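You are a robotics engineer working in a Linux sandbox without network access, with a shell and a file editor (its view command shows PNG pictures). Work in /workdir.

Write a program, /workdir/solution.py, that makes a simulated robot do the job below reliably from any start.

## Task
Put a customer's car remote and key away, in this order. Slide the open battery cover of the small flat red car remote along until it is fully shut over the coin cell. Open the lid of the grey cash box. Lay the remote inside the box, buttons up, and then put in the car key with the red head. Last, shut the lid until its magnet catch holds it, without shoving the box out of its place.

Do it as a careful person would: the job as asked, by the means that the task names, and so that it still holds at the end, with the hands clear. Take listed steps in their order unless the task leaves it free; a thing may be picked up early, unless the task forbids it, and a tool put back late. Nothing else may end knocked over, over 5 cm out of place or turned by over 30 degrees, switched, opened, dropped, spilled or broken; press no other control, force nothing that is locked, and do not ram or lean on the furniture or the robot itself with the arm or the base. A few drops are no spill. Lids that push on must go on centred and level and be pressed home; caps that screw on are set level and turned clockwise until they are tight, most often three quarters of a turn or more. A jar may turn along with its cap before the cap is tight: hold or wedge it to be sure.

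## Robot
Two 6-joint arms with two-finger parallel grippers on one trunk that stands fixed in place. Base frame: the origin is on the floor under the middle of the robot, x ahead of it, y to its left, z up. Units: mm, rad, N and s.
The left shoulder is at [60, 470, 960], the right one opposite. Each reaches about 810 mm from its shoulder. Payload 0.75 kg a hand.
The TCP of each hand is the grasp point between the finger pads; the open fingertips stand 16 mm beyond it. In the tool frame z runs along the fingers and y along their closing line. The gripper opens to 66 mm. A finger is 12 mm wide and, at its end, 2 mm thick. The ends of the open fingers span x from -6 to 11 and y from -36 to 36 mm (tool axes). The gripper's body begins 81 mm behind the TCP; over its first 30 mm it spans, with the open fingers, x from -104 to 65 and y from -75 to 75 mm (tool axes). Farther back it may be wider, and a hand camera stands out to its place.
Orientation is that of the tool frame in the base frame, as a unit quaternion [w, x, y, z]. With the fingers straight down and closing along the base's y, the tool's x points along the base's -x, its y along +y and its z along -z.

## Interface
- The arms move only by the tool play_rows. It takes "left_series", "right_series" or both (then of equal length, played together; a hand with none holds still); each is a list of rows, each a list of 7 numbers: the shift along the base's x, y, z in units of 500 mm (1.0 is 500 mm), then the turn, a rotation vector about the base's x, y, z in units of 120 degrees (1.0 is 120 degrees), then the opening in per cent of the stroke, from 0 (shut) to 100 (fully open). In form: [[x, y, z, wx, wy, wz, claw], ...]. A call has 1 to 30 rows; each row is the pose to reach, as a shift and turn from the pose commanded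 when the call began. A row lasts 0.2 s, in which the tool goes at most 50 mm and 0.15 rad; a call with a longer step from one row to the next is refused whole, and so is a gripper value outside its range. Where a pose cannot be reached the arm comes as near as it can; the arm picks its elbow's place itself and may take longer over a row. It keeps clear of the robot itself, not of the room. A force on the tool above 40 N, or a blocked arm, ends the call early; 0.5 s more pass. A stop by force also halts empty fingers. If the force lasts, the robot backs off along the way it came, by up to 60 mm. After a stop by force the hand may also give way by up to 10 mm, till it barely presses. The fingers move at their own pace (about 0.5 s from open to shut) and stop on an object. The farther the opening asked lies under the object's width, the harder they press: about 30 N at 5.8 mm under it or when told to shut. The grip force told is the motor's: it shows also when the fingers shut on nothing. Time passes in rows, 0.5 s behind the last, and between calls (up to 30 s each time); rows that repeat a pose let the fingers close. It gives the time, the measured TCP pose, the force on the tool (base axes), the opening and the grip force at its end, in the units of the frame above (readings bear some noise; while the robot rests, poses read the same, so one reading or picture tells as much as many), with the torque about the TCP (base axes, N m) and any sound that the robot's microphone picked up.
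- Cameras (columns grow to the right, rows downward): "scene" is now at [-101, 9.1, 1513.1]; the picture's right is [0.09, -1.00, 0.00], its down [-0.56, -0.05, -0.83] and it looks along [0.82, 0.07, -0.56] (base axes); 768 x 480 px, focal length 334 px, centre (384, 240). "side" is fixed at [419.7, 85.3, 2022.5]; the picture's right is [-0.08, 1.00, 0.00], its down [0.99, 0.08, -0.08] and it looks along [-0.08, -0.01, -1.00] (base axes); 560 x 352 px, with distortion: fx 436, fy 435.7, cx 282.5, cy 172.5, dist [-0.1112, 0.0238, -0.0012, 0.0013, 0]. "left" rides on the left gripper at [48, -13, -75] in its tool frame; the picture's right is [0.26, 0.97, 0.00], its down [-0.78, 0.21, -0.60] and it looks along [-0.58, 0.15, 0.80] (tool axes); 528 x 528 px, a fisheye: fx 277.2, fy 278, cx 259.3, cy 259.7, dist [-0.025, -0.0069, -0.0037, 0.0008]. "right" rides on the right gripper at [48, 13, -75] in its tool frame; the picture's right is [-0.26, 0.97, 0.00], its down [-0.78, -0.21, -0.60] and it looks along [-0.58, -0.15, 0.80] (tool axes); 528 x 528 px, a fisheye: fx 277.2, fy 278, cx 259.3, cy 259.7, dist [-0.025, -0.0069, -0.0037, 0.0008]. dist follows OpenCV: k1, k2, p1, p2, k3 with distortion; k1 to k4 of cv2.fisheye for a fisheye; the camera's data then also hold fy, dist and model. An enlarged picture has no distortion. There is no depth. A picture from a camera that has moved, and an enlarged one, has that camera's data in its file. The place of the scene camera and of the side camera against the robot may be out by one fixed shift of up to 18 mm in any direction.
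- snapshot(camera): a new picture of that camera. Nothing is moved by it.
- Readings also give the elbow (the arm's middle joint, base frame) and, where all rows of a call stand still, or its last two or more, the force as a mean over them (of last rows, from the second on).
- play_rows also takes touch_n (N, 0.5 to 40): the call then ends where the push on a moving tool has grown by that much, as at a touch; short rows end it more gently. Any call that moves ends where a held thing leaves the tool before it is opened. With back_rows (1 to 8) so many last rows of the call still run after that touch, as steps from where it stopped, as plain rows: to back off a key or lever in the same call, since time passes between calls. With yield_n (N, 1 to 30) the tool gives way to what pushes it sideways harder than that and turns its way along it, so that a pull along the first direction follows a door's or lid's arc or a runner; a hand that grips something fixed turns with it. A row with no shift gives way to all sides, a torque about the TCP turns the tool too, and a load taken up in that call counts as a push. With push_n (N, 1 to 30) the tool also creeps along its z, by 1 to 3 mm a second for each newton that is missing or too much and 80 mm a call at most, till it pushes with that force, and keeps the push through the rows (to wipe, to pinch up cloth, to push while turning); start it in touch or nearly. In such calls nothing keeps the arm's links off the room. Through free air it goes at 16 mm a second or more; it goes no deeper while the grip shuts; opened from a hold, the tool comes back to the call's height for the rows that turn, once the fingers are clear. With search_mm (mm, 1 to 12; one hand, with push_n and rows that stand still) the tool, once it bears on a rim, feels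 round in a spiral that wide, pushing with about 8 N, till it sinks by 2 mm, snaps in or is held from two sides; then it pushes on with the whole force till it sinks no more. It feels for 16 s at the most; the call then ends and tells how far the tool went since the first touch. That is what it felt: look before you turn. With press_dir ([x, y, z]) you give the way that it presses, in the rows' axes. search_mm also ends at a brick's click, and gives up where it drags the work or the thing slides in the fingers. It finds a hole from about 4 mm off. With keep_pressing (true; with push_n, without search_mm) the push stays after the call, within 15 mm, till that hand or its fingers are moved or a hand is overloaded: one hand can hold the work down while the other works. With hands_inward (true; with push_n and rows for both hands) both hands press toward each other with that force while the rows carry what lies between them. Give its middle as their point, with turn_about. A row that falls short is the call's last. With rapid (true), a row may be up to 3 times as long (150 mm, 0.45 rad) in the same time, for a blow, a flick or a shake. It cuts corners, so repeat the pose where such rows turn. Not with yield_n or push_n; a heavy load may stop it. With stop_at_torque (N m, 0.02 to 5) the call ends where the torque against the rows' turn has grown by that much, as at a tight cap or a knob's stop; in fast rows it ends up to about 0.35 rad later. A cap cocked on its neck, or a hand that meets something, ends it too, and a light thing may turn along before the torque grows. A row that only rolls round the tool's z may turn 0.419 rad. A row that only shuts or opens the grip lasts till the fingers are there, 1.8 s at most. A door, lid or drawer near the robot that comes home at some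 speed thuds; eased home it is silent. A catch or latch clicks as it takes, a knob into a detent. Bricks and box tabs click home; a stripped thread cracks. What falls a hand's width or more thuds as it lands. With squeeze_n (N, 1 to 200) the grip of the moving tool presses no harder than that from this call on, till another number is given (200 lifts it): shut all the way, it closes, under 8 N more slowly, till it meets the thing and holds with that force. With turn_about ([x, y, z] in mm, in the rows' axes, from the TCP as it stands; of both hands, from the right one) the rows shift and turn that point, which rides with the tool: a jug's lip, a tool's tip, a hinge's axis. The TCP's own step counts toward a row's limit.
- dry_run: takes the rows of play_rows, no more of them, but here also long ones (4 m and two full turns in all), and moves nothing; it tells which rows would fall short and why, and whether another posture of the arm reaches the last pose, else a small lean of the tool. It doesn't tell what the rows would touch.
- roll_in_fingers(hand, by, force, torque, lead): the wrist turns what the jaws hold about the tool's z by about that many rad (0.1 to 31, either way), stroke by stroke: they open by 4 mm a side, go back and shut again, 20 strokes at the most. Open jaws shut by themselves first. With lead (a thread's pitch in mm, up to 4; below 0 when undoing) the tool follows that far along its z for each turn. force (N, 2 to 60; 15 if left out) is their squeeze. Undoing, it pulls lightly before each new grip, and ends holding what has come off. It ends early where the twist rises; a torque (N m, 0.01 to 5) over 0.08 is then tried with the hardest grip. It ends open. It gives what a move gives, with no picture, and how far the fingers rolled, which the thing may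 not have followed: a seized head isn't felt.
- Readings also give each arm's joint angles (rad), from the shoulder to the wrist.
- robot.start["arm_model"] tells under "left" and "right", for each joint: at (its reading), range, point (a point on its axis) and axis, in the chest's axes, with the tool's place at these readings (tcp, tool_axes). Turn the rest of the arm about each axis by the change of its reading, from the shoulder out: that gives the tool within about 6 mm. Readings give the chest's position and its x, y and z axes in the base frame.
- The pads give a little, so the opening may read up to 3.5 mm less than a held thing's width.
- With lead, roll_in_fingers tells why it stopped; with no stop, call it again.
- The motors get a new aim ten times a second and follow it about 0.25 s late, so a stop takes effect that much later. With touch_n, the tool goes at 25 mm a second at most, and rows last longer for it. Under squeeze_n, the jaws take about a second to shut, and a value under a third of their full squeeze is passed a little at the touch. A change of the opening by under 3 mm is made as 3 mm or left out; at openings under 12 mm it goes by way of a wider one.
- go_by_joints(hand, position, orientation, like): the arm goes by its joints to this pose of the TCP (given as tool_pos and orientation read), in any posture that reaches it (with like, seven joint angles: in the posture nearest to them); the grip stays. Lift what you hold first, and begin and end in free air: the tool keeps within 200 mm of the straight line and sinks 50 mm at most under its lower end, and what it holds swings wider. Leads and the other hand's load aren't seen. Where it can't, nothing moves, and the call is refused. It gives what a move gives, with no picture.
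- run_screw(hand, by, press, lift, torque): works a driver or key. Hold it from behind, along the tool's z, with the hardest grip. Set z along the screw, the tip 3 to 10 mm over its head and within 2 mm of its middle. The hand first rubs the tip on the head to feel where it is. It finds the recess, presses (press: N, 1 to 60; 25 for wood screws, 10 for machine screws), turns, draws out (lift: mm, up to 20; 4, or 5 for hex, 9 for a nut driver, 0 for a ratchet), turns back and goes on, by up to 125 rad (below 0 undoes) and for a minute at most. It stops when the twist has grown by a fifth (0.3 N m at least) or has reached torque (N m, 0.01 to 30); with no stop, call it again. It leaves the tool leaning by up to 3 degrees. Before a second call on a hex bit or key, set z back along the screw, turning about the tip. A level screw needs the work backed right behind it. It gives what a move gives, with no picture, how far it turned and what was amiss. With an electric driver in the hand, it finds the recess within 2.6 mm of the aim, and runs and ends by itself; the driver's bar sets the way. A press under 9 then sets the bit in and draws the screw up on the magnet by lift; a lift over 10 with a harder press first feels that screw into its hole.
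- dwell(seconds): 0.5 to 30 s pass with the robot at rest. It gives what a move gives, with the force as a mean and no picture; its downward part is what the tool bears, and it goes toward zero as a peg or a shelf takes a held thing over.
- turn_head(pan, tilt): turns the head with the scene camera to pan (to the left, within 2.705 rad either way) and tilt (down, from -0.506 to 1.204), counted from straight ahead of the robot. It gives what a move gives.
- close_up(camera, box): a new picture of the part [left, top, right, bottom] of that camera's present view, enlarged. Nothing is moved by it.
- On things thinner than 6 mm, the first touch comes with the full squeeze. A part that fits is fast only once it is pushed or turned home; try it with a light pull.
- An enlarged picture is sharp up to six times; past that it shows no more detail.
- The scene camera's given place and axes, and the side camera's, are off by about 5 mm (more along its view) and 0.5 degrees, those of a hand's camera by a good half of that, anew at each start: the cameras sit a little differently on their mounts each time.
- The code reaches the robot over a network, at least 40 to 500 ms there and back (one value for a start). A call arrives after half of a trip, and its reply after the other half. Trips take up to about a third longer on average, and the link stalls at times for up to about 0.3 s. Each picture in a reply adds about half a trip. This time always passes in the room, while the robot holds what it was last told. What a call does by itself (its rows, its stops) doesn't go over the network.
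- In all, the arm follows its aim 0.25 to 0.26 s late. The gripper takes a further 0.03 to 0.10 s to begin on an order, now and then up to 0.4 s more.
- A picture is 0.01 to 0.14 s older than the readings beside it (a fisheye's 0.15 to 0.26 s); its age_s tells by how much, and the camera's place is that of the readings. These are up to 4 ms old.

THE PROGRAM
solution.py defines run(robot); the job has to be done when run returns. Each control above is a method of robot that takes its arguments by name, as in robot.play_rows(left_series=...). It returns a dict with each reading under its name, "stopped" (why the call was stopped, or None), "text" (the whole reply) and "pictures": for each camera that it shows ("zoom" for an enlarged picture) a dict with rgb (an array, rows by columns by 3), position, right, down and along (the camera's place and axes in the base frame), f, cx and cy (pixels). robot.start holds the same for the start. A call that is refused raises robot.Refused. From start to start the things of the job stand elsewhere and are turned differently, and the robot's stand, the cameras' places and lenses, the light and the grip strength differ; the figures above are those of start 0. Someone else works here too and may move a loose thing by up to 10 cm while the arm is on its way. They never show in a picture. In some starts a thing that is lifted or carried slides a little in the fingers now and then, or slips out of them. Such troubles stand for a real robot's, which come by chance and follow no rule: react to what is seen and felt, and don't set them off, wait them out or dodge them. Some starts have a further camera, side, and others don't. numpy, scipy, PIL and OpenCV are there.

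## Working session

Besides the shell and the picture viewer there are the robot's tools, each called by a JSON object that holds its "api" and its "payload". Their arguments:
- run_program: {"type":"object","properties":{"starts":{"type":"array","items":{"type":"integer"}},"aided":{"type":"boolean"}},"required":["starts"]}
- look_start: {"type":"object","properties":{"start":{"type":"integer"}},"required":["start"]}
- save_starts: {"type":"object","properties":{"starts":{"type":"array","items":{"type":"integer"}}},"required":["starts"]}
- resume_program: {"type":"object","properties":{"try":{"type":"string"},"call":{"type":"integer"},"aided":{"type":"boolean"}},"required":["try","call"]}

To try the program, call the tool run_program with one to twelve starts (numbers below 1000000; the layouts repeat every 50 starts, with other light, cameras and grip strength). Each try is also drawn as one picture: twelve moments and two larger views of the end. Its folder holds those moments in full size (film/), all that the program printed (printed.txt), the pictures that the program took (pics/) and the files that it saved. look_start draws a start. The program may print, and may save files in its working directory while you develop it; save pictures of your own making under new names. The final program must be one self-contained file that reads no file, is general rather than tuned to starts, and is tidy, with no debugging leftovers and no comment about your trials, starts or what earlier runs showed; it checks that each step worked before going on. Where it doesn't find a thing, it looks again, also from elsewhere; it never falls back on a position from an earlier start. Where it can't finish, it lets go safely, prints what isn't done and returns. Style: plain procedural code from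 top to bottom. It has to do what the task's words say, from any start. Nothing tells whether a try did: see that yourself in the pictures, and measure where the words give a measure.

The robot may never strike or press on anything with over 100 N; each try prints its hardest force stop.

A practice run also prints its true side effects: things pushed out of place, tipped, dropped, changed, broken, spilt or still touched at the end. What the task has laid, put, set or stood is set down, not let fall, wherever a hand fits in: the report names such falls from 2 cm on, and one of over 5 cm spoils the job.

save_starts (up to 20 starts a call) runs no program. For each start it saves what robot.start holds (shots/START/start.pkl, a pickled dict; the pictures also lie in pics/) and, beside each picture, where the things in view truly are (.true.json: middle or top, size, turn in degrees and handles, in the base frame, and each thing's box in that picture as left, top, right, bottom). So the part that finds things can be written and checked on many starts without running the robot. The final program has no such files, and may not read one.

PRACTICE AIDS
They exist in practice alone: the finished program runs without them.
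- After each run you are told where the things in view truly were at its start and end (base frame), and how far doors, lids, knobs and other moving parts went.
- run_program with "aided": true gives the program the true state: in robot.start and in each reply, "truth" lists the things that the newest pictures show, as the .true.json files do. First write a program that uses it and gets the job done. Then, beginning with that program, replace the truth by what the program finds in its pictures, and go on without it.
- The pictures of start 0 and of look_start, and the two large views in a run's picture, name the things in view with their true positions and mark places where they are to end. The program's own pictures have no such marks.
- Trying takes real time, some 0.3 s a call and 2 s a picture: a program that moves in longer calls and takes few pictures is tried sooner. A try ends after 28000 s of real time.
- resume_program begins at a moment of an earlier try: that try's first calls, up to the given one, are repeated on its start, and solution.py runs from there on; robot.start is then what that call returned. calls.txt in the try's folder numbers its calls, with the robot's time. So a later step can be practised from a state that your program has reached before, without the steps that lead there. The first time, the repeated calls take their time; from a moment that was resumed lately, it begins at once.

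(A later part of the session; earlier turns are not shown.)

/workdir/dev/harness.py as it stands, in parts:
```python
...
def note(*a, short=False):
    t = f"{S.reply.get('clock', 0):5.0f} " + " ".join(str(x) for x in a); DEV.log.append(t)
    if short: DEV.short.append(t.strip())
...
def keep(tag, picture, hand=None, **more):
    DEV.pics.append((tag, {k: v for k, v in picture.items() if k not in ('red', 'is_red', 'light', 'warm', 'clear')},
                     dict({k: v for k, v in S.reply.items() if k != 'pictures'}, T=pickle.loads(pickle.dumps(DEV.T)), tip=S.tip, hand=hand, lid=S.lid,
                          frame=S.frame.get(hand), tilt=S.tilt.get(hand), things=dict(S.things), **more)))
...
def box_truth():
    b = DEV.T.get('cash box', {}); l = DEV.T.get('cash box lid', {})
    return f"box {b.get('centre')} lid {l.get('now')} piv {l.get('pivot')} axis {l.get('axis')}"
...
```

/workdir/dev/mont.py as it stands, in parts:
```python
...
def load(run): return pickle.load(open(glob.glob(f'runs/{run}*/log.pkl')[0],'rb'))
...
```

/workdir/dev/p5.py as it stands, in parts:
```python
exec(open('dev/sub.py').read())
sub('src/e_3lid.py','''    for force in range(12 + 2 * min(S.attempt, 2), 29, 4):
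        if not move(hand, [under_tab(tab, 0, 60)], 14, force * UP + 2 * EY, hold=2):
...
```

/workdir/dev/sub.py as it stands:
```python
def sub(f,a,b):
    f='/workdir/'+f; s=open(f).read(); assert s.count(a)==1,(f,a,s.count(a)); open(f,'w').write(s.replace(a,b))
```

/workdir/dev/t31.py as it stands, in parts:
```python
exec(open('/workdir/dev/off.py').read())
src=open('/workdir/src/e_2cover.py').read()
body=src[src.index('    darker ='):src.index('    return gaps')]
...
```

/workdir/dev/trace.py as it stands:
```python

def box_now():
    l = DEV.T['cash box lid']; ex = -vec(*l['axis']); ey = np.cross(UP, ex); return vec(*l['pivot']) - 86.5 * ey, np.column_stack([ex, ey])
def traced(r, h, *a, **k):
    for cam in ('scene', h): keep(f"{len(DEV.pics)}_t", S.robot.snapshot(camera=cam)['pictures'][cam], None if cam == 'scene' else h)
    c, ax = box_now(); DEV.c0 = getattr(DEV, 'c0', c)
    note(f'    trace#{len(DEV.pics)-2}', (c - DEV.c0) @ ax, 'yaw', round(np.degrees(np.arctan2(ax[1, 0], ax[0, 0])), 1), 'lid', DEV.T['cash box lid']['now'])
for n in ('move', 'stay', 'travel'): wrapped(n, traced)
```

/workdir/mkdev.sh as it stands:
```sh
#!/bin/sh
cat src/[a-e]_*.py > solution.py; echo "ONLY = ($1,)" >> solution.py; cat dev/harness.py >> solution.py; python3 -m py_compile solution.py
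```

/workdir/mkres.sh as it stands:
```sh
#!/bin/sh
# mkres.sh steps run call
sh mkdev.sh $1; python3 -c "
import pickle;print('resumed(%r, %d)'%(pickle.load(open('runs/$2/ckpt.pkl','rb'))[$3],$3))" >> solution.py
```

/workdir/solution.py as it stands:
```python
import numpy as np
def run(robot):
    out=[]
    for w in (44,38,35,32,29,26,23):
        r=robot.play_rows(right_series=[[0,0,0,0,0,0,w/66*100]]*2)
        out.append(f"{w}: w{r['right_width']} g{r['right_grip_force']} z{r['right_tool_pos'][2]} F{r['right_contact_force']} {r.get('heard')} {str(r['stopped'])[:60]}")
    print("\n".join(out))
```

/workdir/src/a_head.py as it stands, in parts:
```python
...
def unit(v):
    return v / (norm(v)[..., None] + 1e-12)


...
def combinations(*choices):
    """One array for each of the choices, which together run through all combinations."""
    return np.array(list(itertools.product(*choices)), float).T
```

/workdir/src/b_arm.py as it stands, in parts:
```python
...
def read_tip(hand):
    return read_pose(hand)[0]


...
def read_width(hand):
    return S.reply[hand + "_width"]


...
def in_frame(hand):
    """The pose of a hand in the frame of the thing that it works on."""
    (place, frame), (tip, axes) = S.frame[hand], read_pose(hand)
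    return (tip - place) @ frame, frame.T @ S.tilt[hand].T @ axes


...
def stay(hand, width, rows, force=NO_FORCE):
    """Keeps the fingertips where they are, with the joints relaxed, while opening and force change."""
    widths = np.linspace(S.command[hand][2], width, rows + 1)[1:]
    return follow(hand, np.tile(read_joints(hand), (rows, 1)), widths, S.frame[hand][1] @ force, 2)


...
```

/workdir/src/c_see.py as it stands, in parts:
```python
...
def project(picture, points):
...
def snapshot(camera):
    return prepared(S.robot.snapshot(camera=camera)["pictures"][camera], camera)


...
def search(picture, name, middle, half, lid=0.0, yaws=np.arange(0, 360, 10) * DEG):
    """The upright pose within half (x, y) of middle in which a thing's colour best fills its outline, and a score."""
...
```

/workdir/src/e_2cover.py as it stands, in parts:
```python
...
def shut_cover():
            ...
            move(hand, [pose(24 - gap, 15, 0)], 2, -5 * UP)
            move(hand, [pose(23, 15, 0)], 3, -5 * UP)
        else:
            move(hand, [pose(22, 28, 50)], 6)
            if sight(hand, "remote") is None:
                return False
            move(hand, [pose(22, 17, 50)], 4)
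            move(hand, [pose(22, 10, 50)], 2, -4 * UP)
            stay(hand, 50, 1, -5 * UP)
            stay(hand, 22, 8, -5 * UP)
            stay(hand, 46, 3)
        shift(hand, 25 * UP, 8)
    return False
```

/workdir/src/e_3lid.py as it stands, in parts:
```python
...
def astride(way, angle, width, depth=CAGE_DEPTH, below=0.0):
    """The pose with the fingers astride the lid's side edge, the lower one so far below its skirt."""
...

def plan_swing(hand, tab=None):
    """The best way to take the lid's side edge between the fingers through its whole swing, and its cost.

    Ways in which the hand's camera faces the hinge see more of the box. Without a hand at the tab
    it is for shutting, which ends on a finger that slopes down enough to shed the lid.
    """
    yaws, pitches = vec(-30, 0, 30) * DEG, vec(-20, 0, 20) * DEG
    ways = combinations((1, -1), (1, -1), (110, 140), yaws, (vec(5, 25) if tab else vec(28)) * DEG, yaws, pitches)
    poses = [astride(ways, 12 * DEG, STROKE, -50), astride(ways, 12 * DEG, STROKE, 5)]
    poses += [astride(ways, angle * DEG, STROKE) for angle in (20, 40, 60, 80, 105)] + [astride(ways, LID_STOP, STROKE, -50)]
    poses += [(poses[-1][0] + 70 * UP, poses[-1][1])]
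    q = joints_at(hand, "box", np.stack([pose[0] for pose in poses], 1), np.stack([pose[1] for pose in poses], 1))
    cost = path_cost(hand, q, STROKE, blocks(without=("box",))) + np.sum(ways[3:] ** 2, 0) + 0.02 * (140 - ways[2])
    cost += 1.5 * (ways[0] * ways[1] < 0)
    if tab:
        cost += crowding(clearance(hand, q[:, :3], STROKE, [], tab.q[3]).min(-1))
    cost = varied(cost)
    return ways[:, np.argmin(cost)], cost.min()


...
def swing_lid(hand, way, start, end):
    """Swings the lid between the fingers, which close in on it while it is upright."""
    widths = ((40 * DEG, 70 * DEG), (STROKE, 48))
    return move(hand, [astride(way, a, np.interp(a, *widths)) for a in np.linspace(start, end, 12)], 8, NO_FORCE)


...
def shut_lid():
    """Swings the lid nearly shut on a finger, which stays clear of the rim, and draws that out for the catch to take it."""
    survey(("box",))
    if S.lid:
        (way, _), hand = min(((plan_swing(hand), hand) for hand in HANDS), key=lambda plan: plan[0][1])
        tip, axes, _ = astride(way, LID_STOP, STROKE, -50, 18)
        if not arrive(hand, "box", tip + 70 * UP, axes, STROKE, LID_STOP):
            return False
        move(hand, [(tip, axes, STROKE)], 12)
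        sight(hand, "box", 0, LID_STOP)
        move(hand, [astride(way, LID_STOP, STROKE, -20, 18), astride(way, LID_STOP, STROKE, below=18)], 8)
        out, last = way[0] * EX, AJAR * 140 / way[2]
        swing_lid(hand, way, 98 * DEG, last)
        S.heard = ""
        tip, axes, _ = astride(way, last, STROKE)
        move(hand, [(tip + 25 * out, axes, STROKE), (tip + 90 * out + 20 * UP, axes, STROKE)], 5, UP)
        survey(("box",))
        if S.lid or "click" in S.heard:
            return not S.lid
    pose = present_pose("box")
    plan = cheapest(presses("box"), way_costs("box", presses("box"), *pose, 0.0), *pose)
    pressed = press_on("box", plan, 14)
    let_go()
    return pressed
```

{"api": "resume_program", "payload": {"try": "056_start79", "call": 35}}

```text
start 79: the program ran to its end; ended at 59 s after 7 calls; force stops 0; side effects: remote red cover is still touched; picture: runs/057_start79/film.png
truly, at the start (base frame, mm): red car remote battery cover middle [321.0, -12.0, 894.0], slid to 24.0 (shut 0.0, open 24.0); cash box lid middle [489.0, 36.0, 956.0], turned to -0.0 degrees (shut 0.0, open 105.0); red car remote middle [321.0, -13.0, 886.0], turned -171.0 degrees; car key middle [422.0, 322.0, 883.0], turned -58.0 degrees; blister pack middle [451.0, 429.0, 884.0], turned -88.0 degrees; blister pack middle [450.0, 519.0, 884.0], turned -87.0 degrees; blister pack middle [451.0, 609.0, 884.0], turned -91.0 degrees; access card middle [497.0, -372.0, 883.0], turned -91.0 degrees; battery pack middle [520.0, -620.0, 906.0], turned -82.0 degrees; card tray middle [530.0, -320.0, 886.0], turned -90.0 degrees; access card middle [563.0, -372.0, 883.0], turned -89.0 degrees; access card middle [497.0, -268.0, 883.0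], turned -91.0 degrees; battery pack middle [510.0, -730.0, 906.0], turned -95.0 degrees; access card middle [563.0, -268.0, 883.0], turned -90.0 degrees
truly, at the end (base frame, mm): red car remote battery cover middle [323.0, -29.0, 894.0], slid to -0.0 (shut 0.0, open 24.0); cash box lid middle [489.0, 36.0, 956.0], turned to -0.0 degrees (shut 0.0, open 105.0); red car remote middle [320.0, -7.0, 886.0], turned -171.0 degrees; car key middle [422.0, 322.0, 883.0], turned -58.0 degrees; coin cell middle [324.0, -28.0, 890.0], turned -173.0 degrees; red car remote unlock button middle [307.0, 16.0, 896.0], slid to -0.0 (shut 0.0, open 2.0); red car remote lock button middle [326.0, 18.0, 896.0], slid to -0.0 (shut 0.0, open 2.0); cash box middle [487.0, 36.0, 906.0], turned 95.0 degrees; electronics bench cards drawer middle [426.0, -100.0, 758.0], slid to 0.0 (shut 0.0, open 330.0); blister pack middle [450.0, 519.0, 884.0], turned -87.0 degrees; blister pack middle [451.0, 429.0, 884.0], turned -88.0 degrees; access card middle [563.0, -268.0, 883.0], turned -90.0 degrees; blister pack middle [451.0, 609.0, 884.0], turned -91.0 degrees; card tray middle [530.0, -320.0, 886.0], turned -90.0 degrees; access card middle [497.0, -372.0, 883.0], turned -91.0 degrees; access card middle [563.0, -372.0, 883.0], turned -89.0 degrees
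truly, parts that move: red car remote battery cover slides from 0 (shut) to 24 (open) mm: 24 at the start, -0 to 24 on the way, -0 at the end; cash box lid turns from 0 (shut) to 105 (open) degrees: -0 at the start, -0 to -0 on the way, -0 at the end; red car remote lock button slides from 0 (shut) to 2 (open) mm: -0 at the start, -0 to -0 on the way, -0 at the end; red car remote unlock button slides from 0 (shut) to 2 (open) mm: -0 at the start, -0 to -0 on the way, -0 at the end; label printer print button slides from 0 (shut) to 2 (open) mm: -0 at the start, -0 to -0 on the way, -0 at the end; electronics bench cards drawer slides from 0 (shut) to 330 (open) mm: 0 at the start, 0 to 0 on the way, 0 at the end
44: w44.5 g0.9 z901.2 F[6.1, 8.9, 8.6] None None
38: w40.1 g8.4 z901.4 F[6.0, 8.9, 8.3] None None
35: w36.0 g4.0 z901.8 F[3.6, 6.8, 7.6] None None
32: w34.3 g9.2 z901.9 F[6.7, 10.4, 10.4] None None
29: w30.3 g4.0 z903.9 F[-0.7, -0.7, 8.9] thud None
26: w29.9 g18.5 z904.0 F[0.6, 0.3, 8.2] None None
23: w23.8 g0.4 z905.0 F[1.5, 1.4, 1.5] None stopped in row 2 (right hand): the held thing left the tool;
```

```bash
cd /workdir && cat > /tmp/ed.py <<'E'
exec(open('dev/sub.py').read())
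sub('src/e_2cover.py','''            stay(hand, 50, 1, -5 * UP)
            stay(hand, 22, 8, -5 * UP)
''','''            for width in (50, 44, 38, 35, 32, 29, 26, 23):
                if read_width(hand) > 31.8:
                    stay(hand, width, 1, -5 * UP)
''')
E
python3 /tmp/ed.py; sh mkres.sh 4 056_start74 132; cat >> solution.py <<'E'
_move = move
def move(hand, goals, step, force=None, **k):
    if force is UP:
        tip, axes, w = goals[0]; out = unit((goals[1][0] - tip) * (1, 0, 0))
        for d in (-25, -10, 5, 20, 35):
            _move(hand, [(tip + d * out, axes, w)], step, force)
            keep(f"{len(DEV.pics)}_d{d}", S.robot.snapshot(camera=hand)['pictures'][hand], hand)
            keep(f"{len(DEV.pics)}_z", S.robot.close_up(camera='scene', box=[int(v) for v in np.r_[project(S.view, read_tip(hand)) - 40, project(S.view, read_tip(hand)) + 40]])['pictures']['zoom'])
            note('out', d, box_truth(), in_frame(hand)[0], short=True)
    return _move(hand, goals, step, force, **k)
E
```

```text
(no output)
```

{"api": "resume_program", "payload": {"try": "056_start74", "call": 132, "aided": true}}

```text
start 74: the program ran to its end; ended at 316 s after 29 calls; force stops 0; side effects: cash box was pushed out of place; picture: runs/058_start74/film.png
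truly, at the start (base frame, mm): red car remote battery cover middle [353.0, -208.0, 894.0], slid to 24.0 (shut 0.0, open 24.0); cash box lid middle [518.0, -120.0, 956.0], turned to -0.0 degrees (shut 0.0, open 105.0); red car remote middle [354.0, -209.0, 886.0], turned -134.0 degrees; car key middle [387.0, 83.0, 883.0], turned -179.0 degrees; blister pack middle [451.0, 409.0, 884.0], turned -91.0 degrees; red car remote unlock button middle [330.0, -199.0, 896.0], slid to -0.0 (shut 0.0, open 2.0); red car remote lock button middle [343.0, -185.0, 896.0], slid to -0.0 (shut 0.0, open 2.0); coin cell middle [370.0, -224.0, 890.0], turned -134.0 degrees; blister pack middle [450.0, 319.0, 884.0], turned -87.0 degrees; key record middle [450.0, 680.0, 880.0], its own corners [[336.0, 548.0, 880.0], [545.0, 533.0, 880.0], [564.0, 812.0, 880.0], [355.0, 827.0, 880.0]], 100% lying open; blister pack middle [451.0, 229.0, 884.0], turned -88.0 degrees; cash box middle [520.0, -120.0, 906.0], turned -90.0 degrees
truly, at the end (base frame, mm): red car remote battery cover middle [535.0, -218.0, 898.0], slid to 0.0 (shut 0.0, open 24.0); cash box lid middle [511.0, -180.0, 956.0], turned to -0.0 degrees (shut 0.0, open 105.0); red car remote middle [512.0, -220.0, 890.0], turned -86.0 degrees; car key middle [505.0, -146.0, 887.0], turned -165.0 degrees; blister pack middle [451.0, 409.0, 884.0], turned -91.0 degrees; access card middle [497.0, -468.0, 883.0], turned -91.0 degrees; blister pack middle [450.0, 319.0, 884.0], turned -87.0 degrees; access card middle [497.0, -572.0, 883.0], turned -91.0 degrees; card tray middle [530.0, -520.0, 886.0], turned -90.0 degrees; access card middle [563.0, -468.0, 883.0], turned -90.0 degrees; key record middle [450.0, 680.0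, 880.0], its own corners [[336.0, 548.0, 880.0], [545.0, 533.0, 880.0], [564.0, 812.0, 880.0], [355.0, 827.0, 880.0]], 100% lying open; access card middle [563.0, -572.0, 883.0], turned -89.0 degrees; blister pack middle [451.0, 229.0, 884.0], turned -88.0 degrees; red car remote unlock button middle [489.0, -231.0, 900.0], slid to -0.0 (shut 0.0, open 2.0); red car remote lock button middle [488.0, -212.0, 900.0], slid to -0.0 (shut 0.0, open 2.0); coin cell middle [532.0, -219.0, 894.0], turned -86.0 degrees
truly, parts that move: red car remote battery cover slides from 0 (shut) to 24 (open) mm: 24 at the start, -0 to 24 on the way, 0 at the end; cash box lid turns from 0 (shut) to 105 (open) degrees: -0 at the start, -0 to 105 on the way, -0 at the end; red car remote unlock button slides from 0 (shut) to 2 (open) mm: -0 at the start, -0 to -0 on the way, -0 at the end; red car remote lock button slides from 0 (shut) to 2 (open) mm: -0 at the start, -0 to -0 on the way, -0 at the end; label printer print button slides from 0 (shut) to 2 (open) mm: -0 at the start, -0 to -0 on the way, -0 at the end; electronics bench cards drawer slides from 0 (shut) to 330 (open) mm: 0 at the start, 0 to 0 on the way, 0 at the end; label printer lid turns from 0 (shut) to 100 (open) degrees: -0 at the start, -0 to -0 on the way, -0 at the end; heat sealer arm turns from 0 (shut) to 28 (open) degrees: -0 at the start, -0 to -0 on the way, -0 at the end
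296 out -25 box [529.0, -108.0, 906.0] lid 17.2 piv [615.0, -108.0, 934.0] axis [0.0, 1.0, 0.0] [ 82.1 -33.5 115.7]; 299 out -10 box [530.0, -108.0, 906.0] lid 16.6 piv [616.0, -108.0, 934.0] axis [-0.01, 1.0, 0.0] [ 95.5 -32.9 117.2]; 301 out 5 box [527.0, -118.0, 906.0] lid 16.5 piv [613.0, -117.0, 934.0] axis [-0.02, 1.0, 0.0] [110.6 -32.9 118.2]; 303 out 20 box [524.0, -132.0, 906.0] lid 16.4 piv [610.0, -129.0, 934.0] axis [-0.04, 1.0, 0.0] [125.1 -33.3 117.5]; 306 out 35 box [521.0, -147.0, 907.0] lid 16.9 piv [606.0, -141.0, 934.0] axis [-0.06, 1.0, 0.0] [140.9 -32.7 118.6]; 311 HEARD click; 315 == shut-box True [514 -178 -87]
```

```bash
cd /workdir && python3 - <<'E'
import pickle,cv2,numpy as np
L=pickle.load(open('runs/058_start74/log.pkl','rb')); print([l[0] for l in L])
ims=[cv2.resize(L[k][1]['rgb'],(520,520),interpolation=cv2.INTER_CUBIC) for k in (3,9,10)]
cv2.imwrite('v/m.png',np.hstack(ims)[...,::-1])
E
```

```text
['0_scene', '1_box', '2_box', '3_d-25', '4_z', '5_d-10', '6_z', '7_d5', '8_z', '9_d20', '10_z', '11_d35', '12_z', '13_scene']
```

View /workdir/v/m.png

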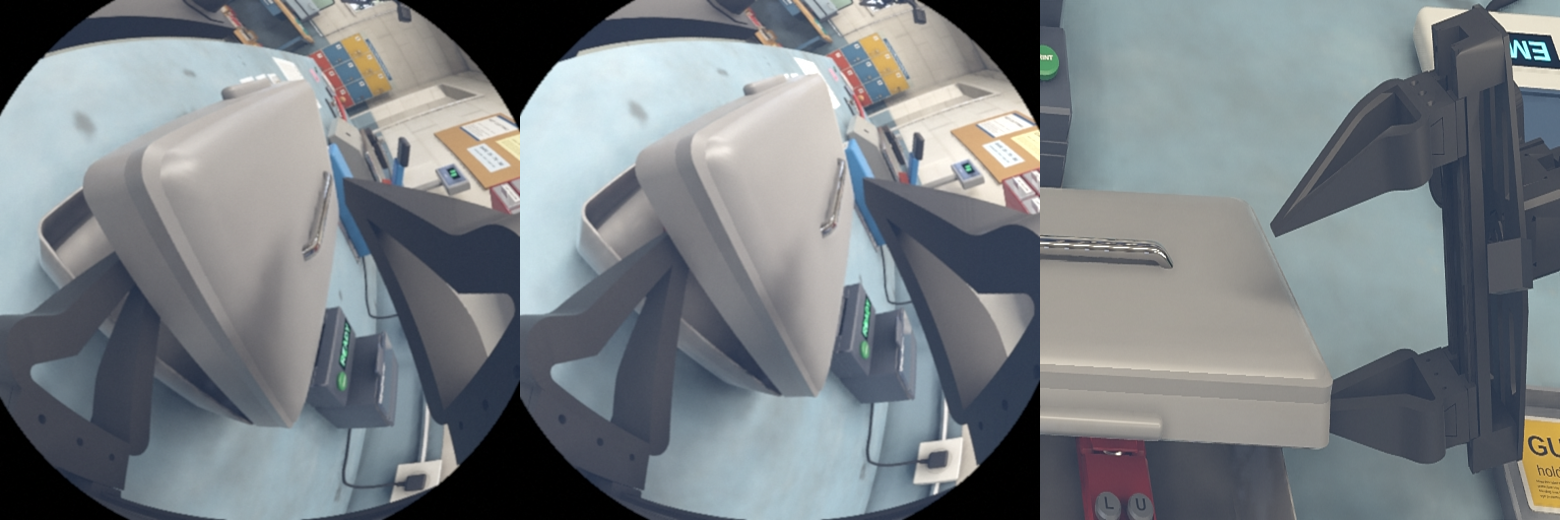

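```bash
cd /workdir && cat > /tmp/ed.py <<'E'
exec(open('dev/sub.py').read())
sub('src/e_3lid.py','''def plan_swing(hand, tab=None):
    """The best way to take the lid's side edge between the fingers through its whole swing, and its cost.

    Ways in which the hand's camera faces the hinge see more of the box. Without a hand at the tab
    it is for shutting, which ends on a finger that slopes down enough to shed the lid.
    """
    yaws, pitches = vec(-30, 0, 30) * DEG, vec(-20, 0, 20) * DEG
    ways = combinations((1, -1), (1, -1), (110, 140), yaws, (vec(5, 25) if tab else vec(28)) * DEG, yaws, pitches)
    poses = [astride(ways, 12 * DEG, STROKE, -50), astride(ways, 12 * DEG, STROKE, 5)]
''','''def past_the_front(way, depth=CAGE_DEPTH):
    """The pose in which the fingers have slid forward along the lid's side edge and let it go."""
    return astride((*way[:2], 205 + 0 * way[2], *way[3:]), 13 * DEG, STROKE, depth)


def plan_swing(hand, tab=None):
    """The best way to take the lid's side edge between the fingers through its whole swing, and its cost.

    Ways in which the hand's camera faces the hinge see more of the box. Without a hand at the tab it is for shutting.
    """
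    yaws, pitches = vec(-30, 0, 30) * DEG, vec(-20, 0, 20) * DEG
    ways = combinations((1, -1), (1, -1), (110, 140), yaws, vec(5 if tab else 15, 25) * DEG, yaws, pitches)
    poses = [astride(ways, 12 * DEG, STROKE, depth) if tab else past_the_front(ways, depth) for depth in (-50, 5)]
''')
sub('src/e_3lid.py','''        out, last = way[0] * EX, AJAR * 140 / way[2]
        swing_lid(hand, way, 98 * DEG, last)
        S.heard = ""
        tip, axes, _ = astride(way, last, STROKE)
        move(hand, [(tip + 25 * out, axes, STROKE), (tip + 90 * out + 20 * UP, axes, STROKE)], 5, UP)
''','''        swing_lid(hand, way, 98 * DEG, AJAR * 140 / way[2])
        S.heard = ""
        move(hand, [past_the_front(way)], 5, UP)
        tip, axes, _ = past_the_front(way, -50)
        move(hand, [(tip + 20 * UP, axes, STROKE)], 12, NO_FORCE)
''')
sub('src/e_3lid.py','''    """Swings the lid nearly shut on a finger, which stays clear of the rim, and draws that out for the catch to take it."""''','''    """Swings the lid nearly shut on a finger, which stays clear of the rim, and slides that off for the catch to take it.

    The finger leaves by the front: drawn out sideways, its pad would hook the lid's skirt and drag the box.
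    """''')
E
python3 /tmp/ed.py; sh mkres.sh 4 056_start74 132; cat dev/trace.py >> solution.py
```

```text
(no output)
```

{"api": "resume_program", "payload": {"try": "056_start74", "call": 132, "aided": true}}

```text
start 74: the program ran to its end; ended at 338 s after 52 calls; force stops 0; side effects: none; picture: runs/059_start74/film.png
truly, at the start (base frame, mm): red car remote battery cover middle [353.0, -208.0, 894.0], slid to 24.0 (shut 0.0, open 24.0); cash box lid middle [518.0, -120.0, 956.0], turned to -0.0 degrees (shut 0.0, open 105.0); red car remote middle [354.0, -209.0, 886.0], turned -134.0 degrees; car key middle [387.0, 83.0, 883.0], turned -179.0 degrees; blister pack middle [451.0, 409.0, 884.0], turned -91.0 degrees; red car remote unlock button middle [330.0, -199.0, 896.0], slid to -0.0 (shut 0.0, open 2.0); red car remote lock button middle [343.0, -185.0, 896.0], slid to -0.0 (shut 0.0, open 2.0); coin cell middle [370.0, -224.0, 890.0], turned -134.0 degrees; blister pack middle [450.0, 319.0, 884.0], turned -87.0 degrees; key record middle [450.0, 680.0, 880.0], its own corners [[336.0, 548.0, 880.0], [545.0, 533.0, 880.0], [564.0, 812.0, 880.0], [355.0, 827.0, 880.0]], 100% lying open; blister pack middle [451.0, 229.0, 884.0], turned -88.0 degrees; cash box middle [520.0, -120.0, 906.0], turned -90.0 degrees
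truly, at the end (base frame, mm): red car remote battery cover middle [534.0, -153.0, 898.0], slid to 0.0 (shut 0.0, open 24.0); cash box lid middle [513.0, -112.0, 956.0], turned to -0.0 degrees (shut 0.0, open 105.0); red car remote middle [511.0, -152.0, 890.0], turned -92.0 degrees; cash box top [516.0, -112.0, 884.0], turned -93.0 degrees; car key middle [511.0, -78.0, 887.0], turned -171.0 degrees; blister pack middle [451.0, 409.0, 884.0], turned -91.0 degrees; access card middle [497.0, -468.0, 883.0], turned -91.0 degrees; blister pack middle [450.0, 319.0, 884.0], turned -87.0 degrees; access card middle [497.0, -572.0, 883.0], turned -91.0 degrees; card tray middle [530.0, -520.0, 886.0], turned -90.0 degrees; access card middle [563.0, -468.0, 883.0], turned -90.0 degrees; key record middle [450.0, 680.0, 880.0], its own corners [[336.0, 548.0, 880.0], [545.0, 533.0, 880.0], [564.0, 812.0, 880.0], [355.0, 827.0, 880.0]], 100% lying open; blister pack middle [451.0, 229.0, 884.0], turned -88.0 degrees; access card middle [563.0, -572.0, 883.0], turned -89.0 degrees; red car remote unlock button middle [487.0, -160.0, 900.0], slid to -0.0 (shut 0.0, open 2.0)
truly, parts that move: red car remote battery cover slides from 0 (shut) to 24 (open) mm: 24 at the start, 0 to 24 on the way, 0 at the end; cash box lid turns from 0 (shut) to 105 (open) degrees: -0 at the start, -0 to 105 on the way, -0 at the end; red car remote unlock button slides from 0 (shut) to 2 (open) mm: -0 at the start, -0 to -0 on the way, -0 at the end; red car remote lock button slides from 0 (shut) to 2 (open) mm: -0 at the start, -0 to -0 on the way, -0 at the end; label printer print button slides from 0 (shut) to 2 (open) mm: -0 at the start, -0 to -0 on the way, -0 at the end; label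 printer lid turns from 0 (shut) to 100 (open) degrees: -0 at the start, -0 to -0 on the way, -0 at the end; electronics bench cards drawer slides from 0 (shut) to 330 (open) mm: 0 at the start, 0 to 0 on the way, 0 at the end
332 == shut-box True [516 -112 -93]
```

```bash
cd /workdir && cut -c1-150 runs/059_start74/log.txt; sed -n '/move_box off/,$p' runs/056_start79/log.txt | cut -c1-170 | head -62
```

```text
  267 survey#0 @134 {'b': [524, -110, -90]} lid 105 | lid 105.0 piv [615.0, -108.0, 934.0] cov 0.0 rem [526.0, -148.0, 890.0] key [523.0, -74.0, 887.0
  276  travel r e [ 3.5  1.4 -9.4] q [-0.05, 0.77, 0.89, 1.51, 1.28, 1.75]
  276     trace#1 [0. 0.] yaw -90.6 lid 105.0
  276 sight#3 box ok q0.71 lid105 d [ 16.  -15.8  18.9] tilt [ 4. -0.  0.] tip [163.4 113.9 232.3]
  281  move r at [183.1 119.2 182.3] w63.9 g0 F[-2  2  5] e [-3.2  1.5 -8.2]
  281     trace#4 [0. 0.] yaw -90.6 lid 105.0
  281 sight#6 box ok q0.71 lid105 d [ 20.8 -17.2  17. ] tilt [ 3.8 -0.1  0. ] tip [180.5 116.6 184.2]
  287  move r at [106.  149.1 175.3] w63.9 g0 F[  4 -23   0] e [ 1.7  2.5 -7.5]
  287     trace#7 [0. 0.] yaw -90.6 lid 105.0
  297  move r at [ 87.5 -31.  124.3] w66.0 g1 F[-4 17 -9] e [-0.7  4.5 -3.8]
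  297     trace#9 [0.9 0. ] yaw -90.0 lid 18.0
  302  move r at [  87.2 -101.5  128.8] w65.6 g0 F[-2 16 -6] e [0.3 5.8 3. ]
  302     trace#11 [ 2.4 -8.9] yaw -94.0 lid -0.0
  305  move r at [171.7 -98.9 164.4] w65.6 g0 F[-1  0 -9] e [2.8 5.  3.5]
  305     trace#13 [ 2.4 -8.9] yaw -94.0 lid -0.0
  309  travel r e [-0.5  1.4 11.2] q [0.0, -0.14, 1.39, 0.0, 1.89, 0.0]
  309     trace#15 [ 2.4 -8.9] yaw -94.0 lid -0.0
  309 survey#17 @161 {'b': [512, -113, -93]} lid 0 | lid -0.0 piv [606.0, -115.0, 934.0] cov 0.0 rem [514.0, -150.0, 890.0] key [516.0, -76.0, 887.0]
  315  travel r e [-4.4  8.7 -7. ] q [0.79, 0.45, 1.09, -0.14, 1.19, 1.92]
  315     trace#18 [ 2.4 -8.9] yaw -94.0 lid -0.0
  315 sight#20 box ok q0.87 lid0 d [-0.4  1.6  6. ] tilt [3.6 1.9 0. ] tip [  4.2 -73.1 162. ]
  320  move r at [ -0.1 -60.7 112. ] w0.0 g23 F[-1  1  7] e [-2.7 -1.3  2. ]
  320     trace#21 [ 2.4 -8.9] yaw -94.0 lid -0.0
  320 sight#23 box ok q0.90 lid0 d [-3.3  4.8  6.7] tilt [ 1.3 -0.1  0. ] tip [  5.3 -57.4 111.3]
  324  move r at [ -0.2 -56.7  87.6] w0.0 g24 F[ 1 -1  4] e [-0.2 -1.7 -0.4]
  324     trace#24 [ 2.4 -8.9] yaw -94.0 lid -0.0
  326  move r at [ -0.3 -57.1  81.7] w0.0 g24 F[-7  1 33] e [-0.3 -2.1  3.7]
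  326     trace#26 [ 2.4 -8.9] yaw -94.0 lid -0.0
  328  stay r at [ -0.  -55.9  86. ] w13.9 g0 F[ 3 -3  1]
  328     trace#28 [  5.2 -12.8] yaw -92.9 lid -0.0
  332  move r at [  0.3 -59.8 161. ] w13.9 g0 F[-1  1 -8] e [-1.8 -0.2 -4. ]
  332     trace#30 [  5.2 -12.8] yaw -92.9 lid -0.0
  332 == shut-box True [516 -112 -93]
  337  travel r e [1.6 1.8 7.5] q [0.0, -0.14, 1.39, 0.0, 1.89, 0.0]
  337     trace#32 [  5.2 -12.8] yaw -92.9 lid -0.0
  146 move_box off [-9.2 -7.1] -0.1
  146 plan 5.9 right hold [-129.3  -40.7   -2.5] [ 4.8 -5.6 -6.7] tab -25.0 [-8.1  4.7 -3.4] way [ -1.  -1. 140.] [-30.   5.   0.   0.]
  153  travel r e [ 8.7 -6.4 11.6] q [0.54, 0.72, 0.96, 0.66, 0.86, 1.34]
  153 sight#22 box ok q0.97 lid0 d [-5.1 -7.5 -6.4] tilt [-3.6 -2.2  0. ] tip [-138.1  -44.5  150.5]
  156  move r at [-141.9  -42.    98.6] w0.0 g26 F[ 0 -5  7] e [-0.6 -1.3  6.1]
  157  move r at [-144.   -40.4   70.7] w0.0 g26 F[-1 -6  6] e [-4.7  0.4  1.2]
  157 sight#23 box ok q0.92 lid0 d [-6.1 -6.5 -7.4] tilt [-3.8 -3.2  0. ] tip [-145.4  -40.4   71.7]
  160  move r at [-130.   -40.    64.5] w0.0 g26 F[-2 -1  6] e [-1.7  0.7 -0. ]
  164  move r at [-128.5  -41.5   51.7] w0.0 g26 F[-3 -5 10] e [-3.3 -0.8  9.2]
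  165  move r at [-125.   -36.5   51.4] w0.0 g25 F[-6 13 21] e [ 1.6  5.  -0.3]
  165 hold_box r True 0 lid -0.0
  170  travel l e [-0.2 -0.8 -9.1] q [-0.35, 0.91, 0.88, -1.28, 1.2, -0.2]
  170 sight#25 box ok q0.85 lid0 d [ 1.7 -1.9 -1.3] tilt [0.2 0.5 0. ] tip [ -11.6 -116.   117.8]
  173  move l at [ -22.8 -106.3   62.7] w59.5 g0 F[7 6 3] e [ 0.8  0.3 -6.8]
  173 sight#26 box ok q0.78 lid0 d [ 0.5  3.8 -0.8] tilt [0.8 1.9 0. ] tip [ -27.8 -104.8   62.2]
  176  move l at [-41.  -91.   63.8] w59.5 g0 F[9 6 2] e [-1.1 -1.7 -1.7]
  177  move l at [-41.2 -88.  102.5] w59.5 g0 F[ 2  1 -8] e [  0.4  -0.5 -11. ]
  180  move l at [-46.9 -74.4 135.9] w59.5 g0 F[ 3  2 -9] e [-2.1 -1.3 -3.1]
  180 break_catch l True 1 lid -0.0
  181  stay r at [-123.   -35.1   51.3] w0.0 g26 F[ 0  8 -2]
  183  move r at [-150.6  -37.1   79.9] w0.0 g26 F[ 0  4 -9] e [-2.7 -2.  -1.4]
  189  travel r e [ 5.1  1.4 -4.4] q [0.28, 0.88, 1.08, 1.72, 1.41, 2.42]
  189 sight#28 box ok q0.43 lid18 d [-13.6  -2.4  24.2] tilt [-6.6 -3.1  0. ] tip [-178.5  -30.1  150.5]
  192  move r at [-156.5  -32.7  110. ] w66.0 g0 F[ 3 19  2] e [-5.6 -6.2 -8.6]
  192 sight#29 box NONE q0.29 lid23 d [-13.6  -2.4  24.2] tilt [-6.6 -3.1  0. ] tip [-156.5  -32.7  110. ]
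  192 ajar 0 lid -0.0
  198  move l at [ -18.8 -109.6  104.7] w59.5 g0 F[-18 -14  -1] e [ 0.8 -1.5 -6. ]
  198 == open-box False [438 33 120]
  199  stay l at [ -19.  -110.2  104.5] w65.6 g0 F[-8 -9  3]
  201  move l at [  22.3 -135.6  112.6] w65.6 g0 F[-19 -18  -3] e [ 0.5 -2.2 -9.1]
  202  stay r at [-159.1  -37.9  102.6] w66.0 g0 F[ -3 -13   0]
  204  move r at [-204.9  -15.5   87.8] w66.0 g0 F[ -4 -19  -6] e [ -2.   -1.7 -13.4]
  209  travel l e [-6.  -0.8 10.7] q [0.0, -0.14, 1.39, 0.0, 1.89, 0.0]
  218  travel r e [ 1.8 -2.1  3.8] q [0.0, -0.14, 1.39, 0.0, 1.89, 0.0]
  218 survey#31 @121 {'b': [438, 38, 119], 'r': [334, 204, 179], 'k': [411, 344, -58]} lid 0 | lid -0.0 piv [363.0, -10.0, 935.0] cov 0.0 rem [328.0, 196.0, 886.0] key [4
  218 plan 6.1 right hold [-129.3  -40.7   -2.5] [ 4.8 -5.6 -6.7] tab -25.0 [-8.1  4.7 -3.4] way [ -1.  -1. 140.] [-30.  25.   0.   0.]
  226  travel r e [  9.9 -10.6   1.4] q [0.55, 0.71, 0.99, 0.66, 0.85, 1.34]
  226 sight#32 box ok q0.97 lid0 d [-6.4 -8.8 -6.4] tilt [-3.1 -2.2  0. ] tip [-142.3  -44.1  140.4]
  229  move r at [-146.4  -39.4   90.4] w0.0 g25 F[-2 -5  6] e [-5.1  1.4 -2.1]
  230  move r at [-146.7  -40.4   68.4] w0.0 g26 F[-1 -5  6] e [-7.4  0.3 -1.1]
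  230 sight#33 box ok q0.81 lid0 d [-11.1 -12.5  -1.2] tilt [-3.3 -2.   0. ] tip [-145.9  -47.2   63.2]
  234  move r at [-133.8  -40.    60.3] w0.0 g26 F[ -2 -23  -2] e [-5.5  0.7 -4.3]
  236  move r at [-127.5  -38.7   42.4] w0.0 g26 F[-1 -5  6] e [-2.3  2.  -0.1]
  238  move r at [-120.3  -18.3   -0.6] w0.0 g26 F[-2 -5  4] e [  5.3  20.3 -42.9]
  240  move r at [-142.2  -17.7    7.6] w0.0 g26 F[ 1  1 -8] e [-7.9  0.7 -1.9]
  242  move r at [-145.3  -42.    68.5] w0.0 g25 F[ 0  3 -9] e [-6.  -1.3 -1. ]
  242 sight#34 box ok q0.86 lid0 d [-10.1  -8.4  -3.7] tilt [-3.7 -2.8  0. ] tip [-148.5  -37.9   71.1]
  245  move r at [-131.8  -41.7   67.3] w0.0 g26 F[-1 14  1] e [-5.5 -1.   2.8]
  249  move r at [-128.4  -39.2   48. ] w0.0 g26 F[-1 11  7] e [-5.1  1.5  5.5]
  251  move r at [-121.   -22.     0.7] w0.0 g26 F[-3 -4  4] e [  5.4  17.2 -47.3]
  252  move r at [-142.9  -21.1   11.3] w0.0 g26 F[ 0 -1 -7] e [-7.9  0.9  0.6]
  254  move r at [-146.4  -43.5   69.7] w0.0 g26 F[ 0  2 -9] e [-7.1 -2.8  0.2]
  254 sight#35 box ok q0.86 lid0 d [-11.4  -5.8  -4.1] tilt [-3.5 -3.2  0. ] tip [-149.2  -43.3   70.1]
  258  move r at [-129.2  -38.8   59.7] w0.0 g26 F[ -1 -13   0] e [-4.9  1.9 -4.9]
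  261  move r at [-127.9  -39.4   48.4] w0.0 g26 F[-2 -5  8] e [-6.6  1.3  5.8]
  263  move r at [-120.7  -20.8    1. ] w0.0 g26 F[-3 -5  7] e [  5.1  18.5 -47.4]
  264  move r at [-142.2  -19.7    9.8] w0.0 g25 F[ 1 -3 -7] e [-7.5  1.1 -1.2]
  264 hold_box r False 1 lid -0.0
  264 == open-box False [435 39 120]
  266  stay r at [-147.8  -19.     9.6] w13.9 g0 F[  0 -10  -1]
  268  move r at [-158.   -15.5   87.5] w13.9 g0 F[ 1  3 -9] e [-5.4 -1.2  0.4]
  272  travel r e [0.6 2.4 0.7] q [0.0, -0.14, 1.39, 0.0, 1.89, 0.0]
```

```bash
cd /workdir && cat > dev/flicks.py <<'E'
import re,glob,sys,numpy as np
def nums(s): return np.array([float(x) for x in re.findall(r'-?\d+\.?\d*',s)])
def mv(l): 
    m=re.search(r'at \[(.*?)\].*F\[(.*?)\] e \[(.*?)\]',l); return [nums(g) for g in m.groups()]
for f in [f for a in sys.argv[1:] for f in sorted(glob.glob(f'/workdir/runs/{a}/log.txt'))]:
    L=open(f).read().split('\n'); name=f.split('/')[-2].replace('_start',':')[1:]
    for i,l in enumerate(L):
        if ' plan ' in l: p=i
        if ' hold_box ' in l:
            h=i; s=[j for j in range(p,i) if 'sight#' in L[j]][1:]
            H=' '.join(f"{mv(L[j+1])[2][0]*np.sign(mv(L[j+1])[0][0]):+.1f}/{mv(L[j+2])[0][2]:.0f}" for j in s if 'move' in L[j+1] and 'move' in L[j+2])+' '+l.split()[3][0]
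            if 'False' in l: print(name,'H',H)
        if ' break_catch ' in l:
            z=nums(L[p].split('tab')[1].split('way')[0]); s=[j for j in range(h,i) if 'sight#' in L[j]][1:]; o=''
            for j in s:
                M=[mv(x) for x in L[j+1:j+4] if ' move' in x]; q=re.search(r'q(\S+)',L[j])[1]
                o+=f" | q{q} ey{M[0][2][1]:+.1f} ez{M[0][2][2]:+.0f} > ey{M[1][2][1]:+.1f} ez{M[1][2][2]:+.0f}"
            print(name,'H',H,f"yaw{np.degrees(np.arctan2(-z[1],z[2])):3.0f}",o,'LID',l.split()[-1])
E
python3 dev/flicks.py '052*' '053*' '056*'
```

```text
52:52 H -2.6/42 T yaw-20  | q0.83 ey+0.2 ez+0 > ey+1.6 ez-13 LID -0.0
52:52 H -1.7/44 T yaw 20  | q0.77 ey-0.7 ez-4 > ey+0.4 ez-6 LID 14.8
52:53 H -4.9/49 T yaw -0  | q0.95 ey-0.7 ez-1 > ey-2.5 ez-12 LID 13.4
52:58 H -1.7/50 T yaw -0  | q0.91 ey+0.4 ez-5 > ey-0.3 ez-9 LID 14.7
52:59 H -1.3/47 T yaw 20  | q0.96 ey-0.5 ez-1 > ey-0.5 ez-10 LID 14.4
52:61 H -2.0/49 T yaw -0  | q0.86 ey+0.7 ez+2 > ey+0.6 ez-6 LID 14.8
52:62 H +0.1/48 T yaw 30  | q0.91 ey-1.0 ez-1 > ey-2.1 ez-34 | q0.84 ey-1.1 ez+2 > ey-0.0 ez-8 LID 14.7
52:64 H -0.9/48 T yaw -0  | q0.80 ey+0.5 ez-2 > ey-0.9 ez-7 LID 14.4
52:65 H -1.3/50 T yaw -0  | q0.79 ey-0.0 ez-0 > ey+1.6 ez-1 LID -0.0
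52:65 H -1.0/50 T yaw -0  | q0.72 ey+0.6 ez+0 > ey-0.7 ez-13 LID 11.6
53:50 H +0.8/51 +0.3/50 T yaw-10  | q0.78 ey-0.6 ez-2 > ey-0.2 ez-10 LID 20.4
53:54 H -1.8/51 T yaw -0  | q0.76 ey-1.1 ez-3 > ey-0.7 ez-9 LID 18.5
53:55 H -1.9/48 T yaw -0  | q0.64 ey-0.7 ez-5 > ey-1.6 ez-13 LID 16.1
53:56 H -1.0/50 T yaw 40  | q0.80 ey-1.9 ez-10 > ey-3.3 ez-34 | q0.76 ey-2.0 ez-10 > ey-3.8 ez-19 | q0.76 ey-1.6 ez-10 > ey-0.4 ez-12 LID 17.9
53:57 H +0.4/44 -1.1/43 T yaw -0  | q0.76 ey+0.8 ez-1 > ey-0.0 ez-6 LID 20.6
53:57 H -0.9/48 T yaw -0  | q0.78 ey+0.4 ez-2 > ey+0.5 ez-14 LID -0.0
53:57 H -0.5/46 T yaw 20  | q0.86 ey-0.3 ez+2 > ey-0.9 ez-4 LID 22.5
53:57 H -0.2/46 T yaw 20  | q0.85 ey-0.5 ez+1 > ey+2.6 ez-12 LID 0.1
53:57 H -0.9/48 T yaw 30  | q0.78 ey-1.6 ez-0 > ey+0.0 ez-6 LID 20.2
53:63 H -1.0/48 T yaw-30  | q0.72 ey-1.4 ez-9 > ey-0.4 ez-15 LID 15.5
53:68 H -1.6/49 T yaw 70  | q0.56 ey-2.6 ez-5 > ey+1.7 ez-22 | q0.62 ey-1.2 ez-8 > ey+2.5 ez-17 LID 0.1
53:68 H -1.4/50 T yaw 70  | q0.56 ey-1.8 ez-12 > ey-2.2 ez-14 LID 16.1
53:69 H -1.4/47 T yaw 60  | q0.77 ey-3.4 ez+0 > ey-2.8 ez-6 LID -0.0
53:69 H -0.7/48 T yaw 50  | q0.62 ey+1.5 ez-5 > ey+0.6 ez-10 LID -0.0
53:69 H +0.3/50 T yaw 40  | q0.81 ey+0.1 ez-8 > ey-0.0 ez-11 LID 18.7
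53:70 H -1.8/48 T yaw -0  | q0.84 ey-2.4 ez-5 > ey-0.3 ez-10 LID 18.5
53:71 H -1.6/54 T yaw 30  | q0.89 ey+0.7 ez-0 > ey+1.6 ez-10 LID 19.2
53:73 H -0.8/50 T yaw-60  | q0.62 ey-2.4 ez-6 > ey-3.5 ez-21 | q0.55 ey-2.1 ez-4 > ey-2.9 ez-11 LID 16.3
53:76 H -1.1/46 T yaw -0  | q0.80 ey+1.5 ez-1 > ey+2.3 ez-6 LID 21.4
53:76 H -1.1/45 T yaw 20  | q0.88 ey-1.6 ez-1 > ey-1.6 ez-5 LID 19.8
53:76 H +0.3/47 T yaw-10  | q0.81 ey-0.4 ez+2 > ey+0.6 ez-6 LID 21.2
56:51 H -1.8/47 T yaw 10  | q0.75 ey-0.2 ez-0 > ey+0.5 ez-6 LID 19.5
56:60 H -0.8/49 T yaw-70  | q0.93 ey-10.3 ez-4 > ey-7.3 ez-17 LID 19.5
56:66 H -2.3/46 T yaw-30  | q0.86 ey-8.3 ez-10 > ey-6.4 ez-13 LID -0.0
56:66 H -0.5/45 T yaw-40  | q0.78 ey-8.2 ez-10 > ey-7.1 ez-12 LID -0.0
56:66 H -1.5/46 T yaw 10  | q0.85 ey-4.0 ez-12 > ey-2.2 ez-32 | q0.83 ey-3.3 ez-12 > ey-0.4 ez-15 LID 15.2
56:67 H -2.0/49 T yaw 20  | q0.75 ey-4.0 ez-6 > ey-2.3 ez-12 LID 19.4
56:72 H -2.9/49 T yaw 20  | q0.92 ey-2.3 ez-2 > ey-2.6 ez-2 LID -0.0
56:72 H -2.9/47 T yaw-30  | q0.80 ey-2.9 ez-3 > ey-2.3 ez-5 LID 20.2
56:74 H -0.7/53 T yaw-40  | q0.78 ey+1.5 ez-2 > ey+0.7 ez-17 LID 17.7
56:75 H -3.1/45 T yaw -0  | q0.76 ey+0.4 ez-3 > ey+1.2 ez-6 LID 19.5
56:77 H +0.4/52 T yaw-60  | q0.64 ey-2.9 ez-1 > ey-1.6 ez-2 LID -0.0
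56:77 H -2.0/50 T yaw-50  | q0.72 ey+0.5 ez+1 > ey+2.2 ez-10 LID 19.8
56:78 H -0.6/49 T yaw 30  | q0.70 ey+0.0 ez-1 > ey-0.6 ez-11 LID 20.1
56:79 H +1.7/52 T yaw 60  | q0.78 ey-1.7 ez-2 > ey-0.5 ez-11 LID -0.0
56:79 H +5.5/42 +5.5/48 +4.9/48 F
56:79 H +3.8/42 +5.0/49 +2.9/48 F
56:79 H +1.6/51 +3.7/48 +4.4/46 F
56:79 H +3.5/51 +5.6/42 +5.9/44 F
56:81 H -2.4/46 T yaw 60  | q0.84 ey+1.7 ez-14 > ey-1.6 ez-37 | q0.77 ey+1.9 ez-15 > ey-0.0 ez-17 LID 17.4
56:83 H -1.1/44 T yaw -0  | q0.78 ey-0.2 ez-4 > ey-0.8 ez-14 LID 18.2
```

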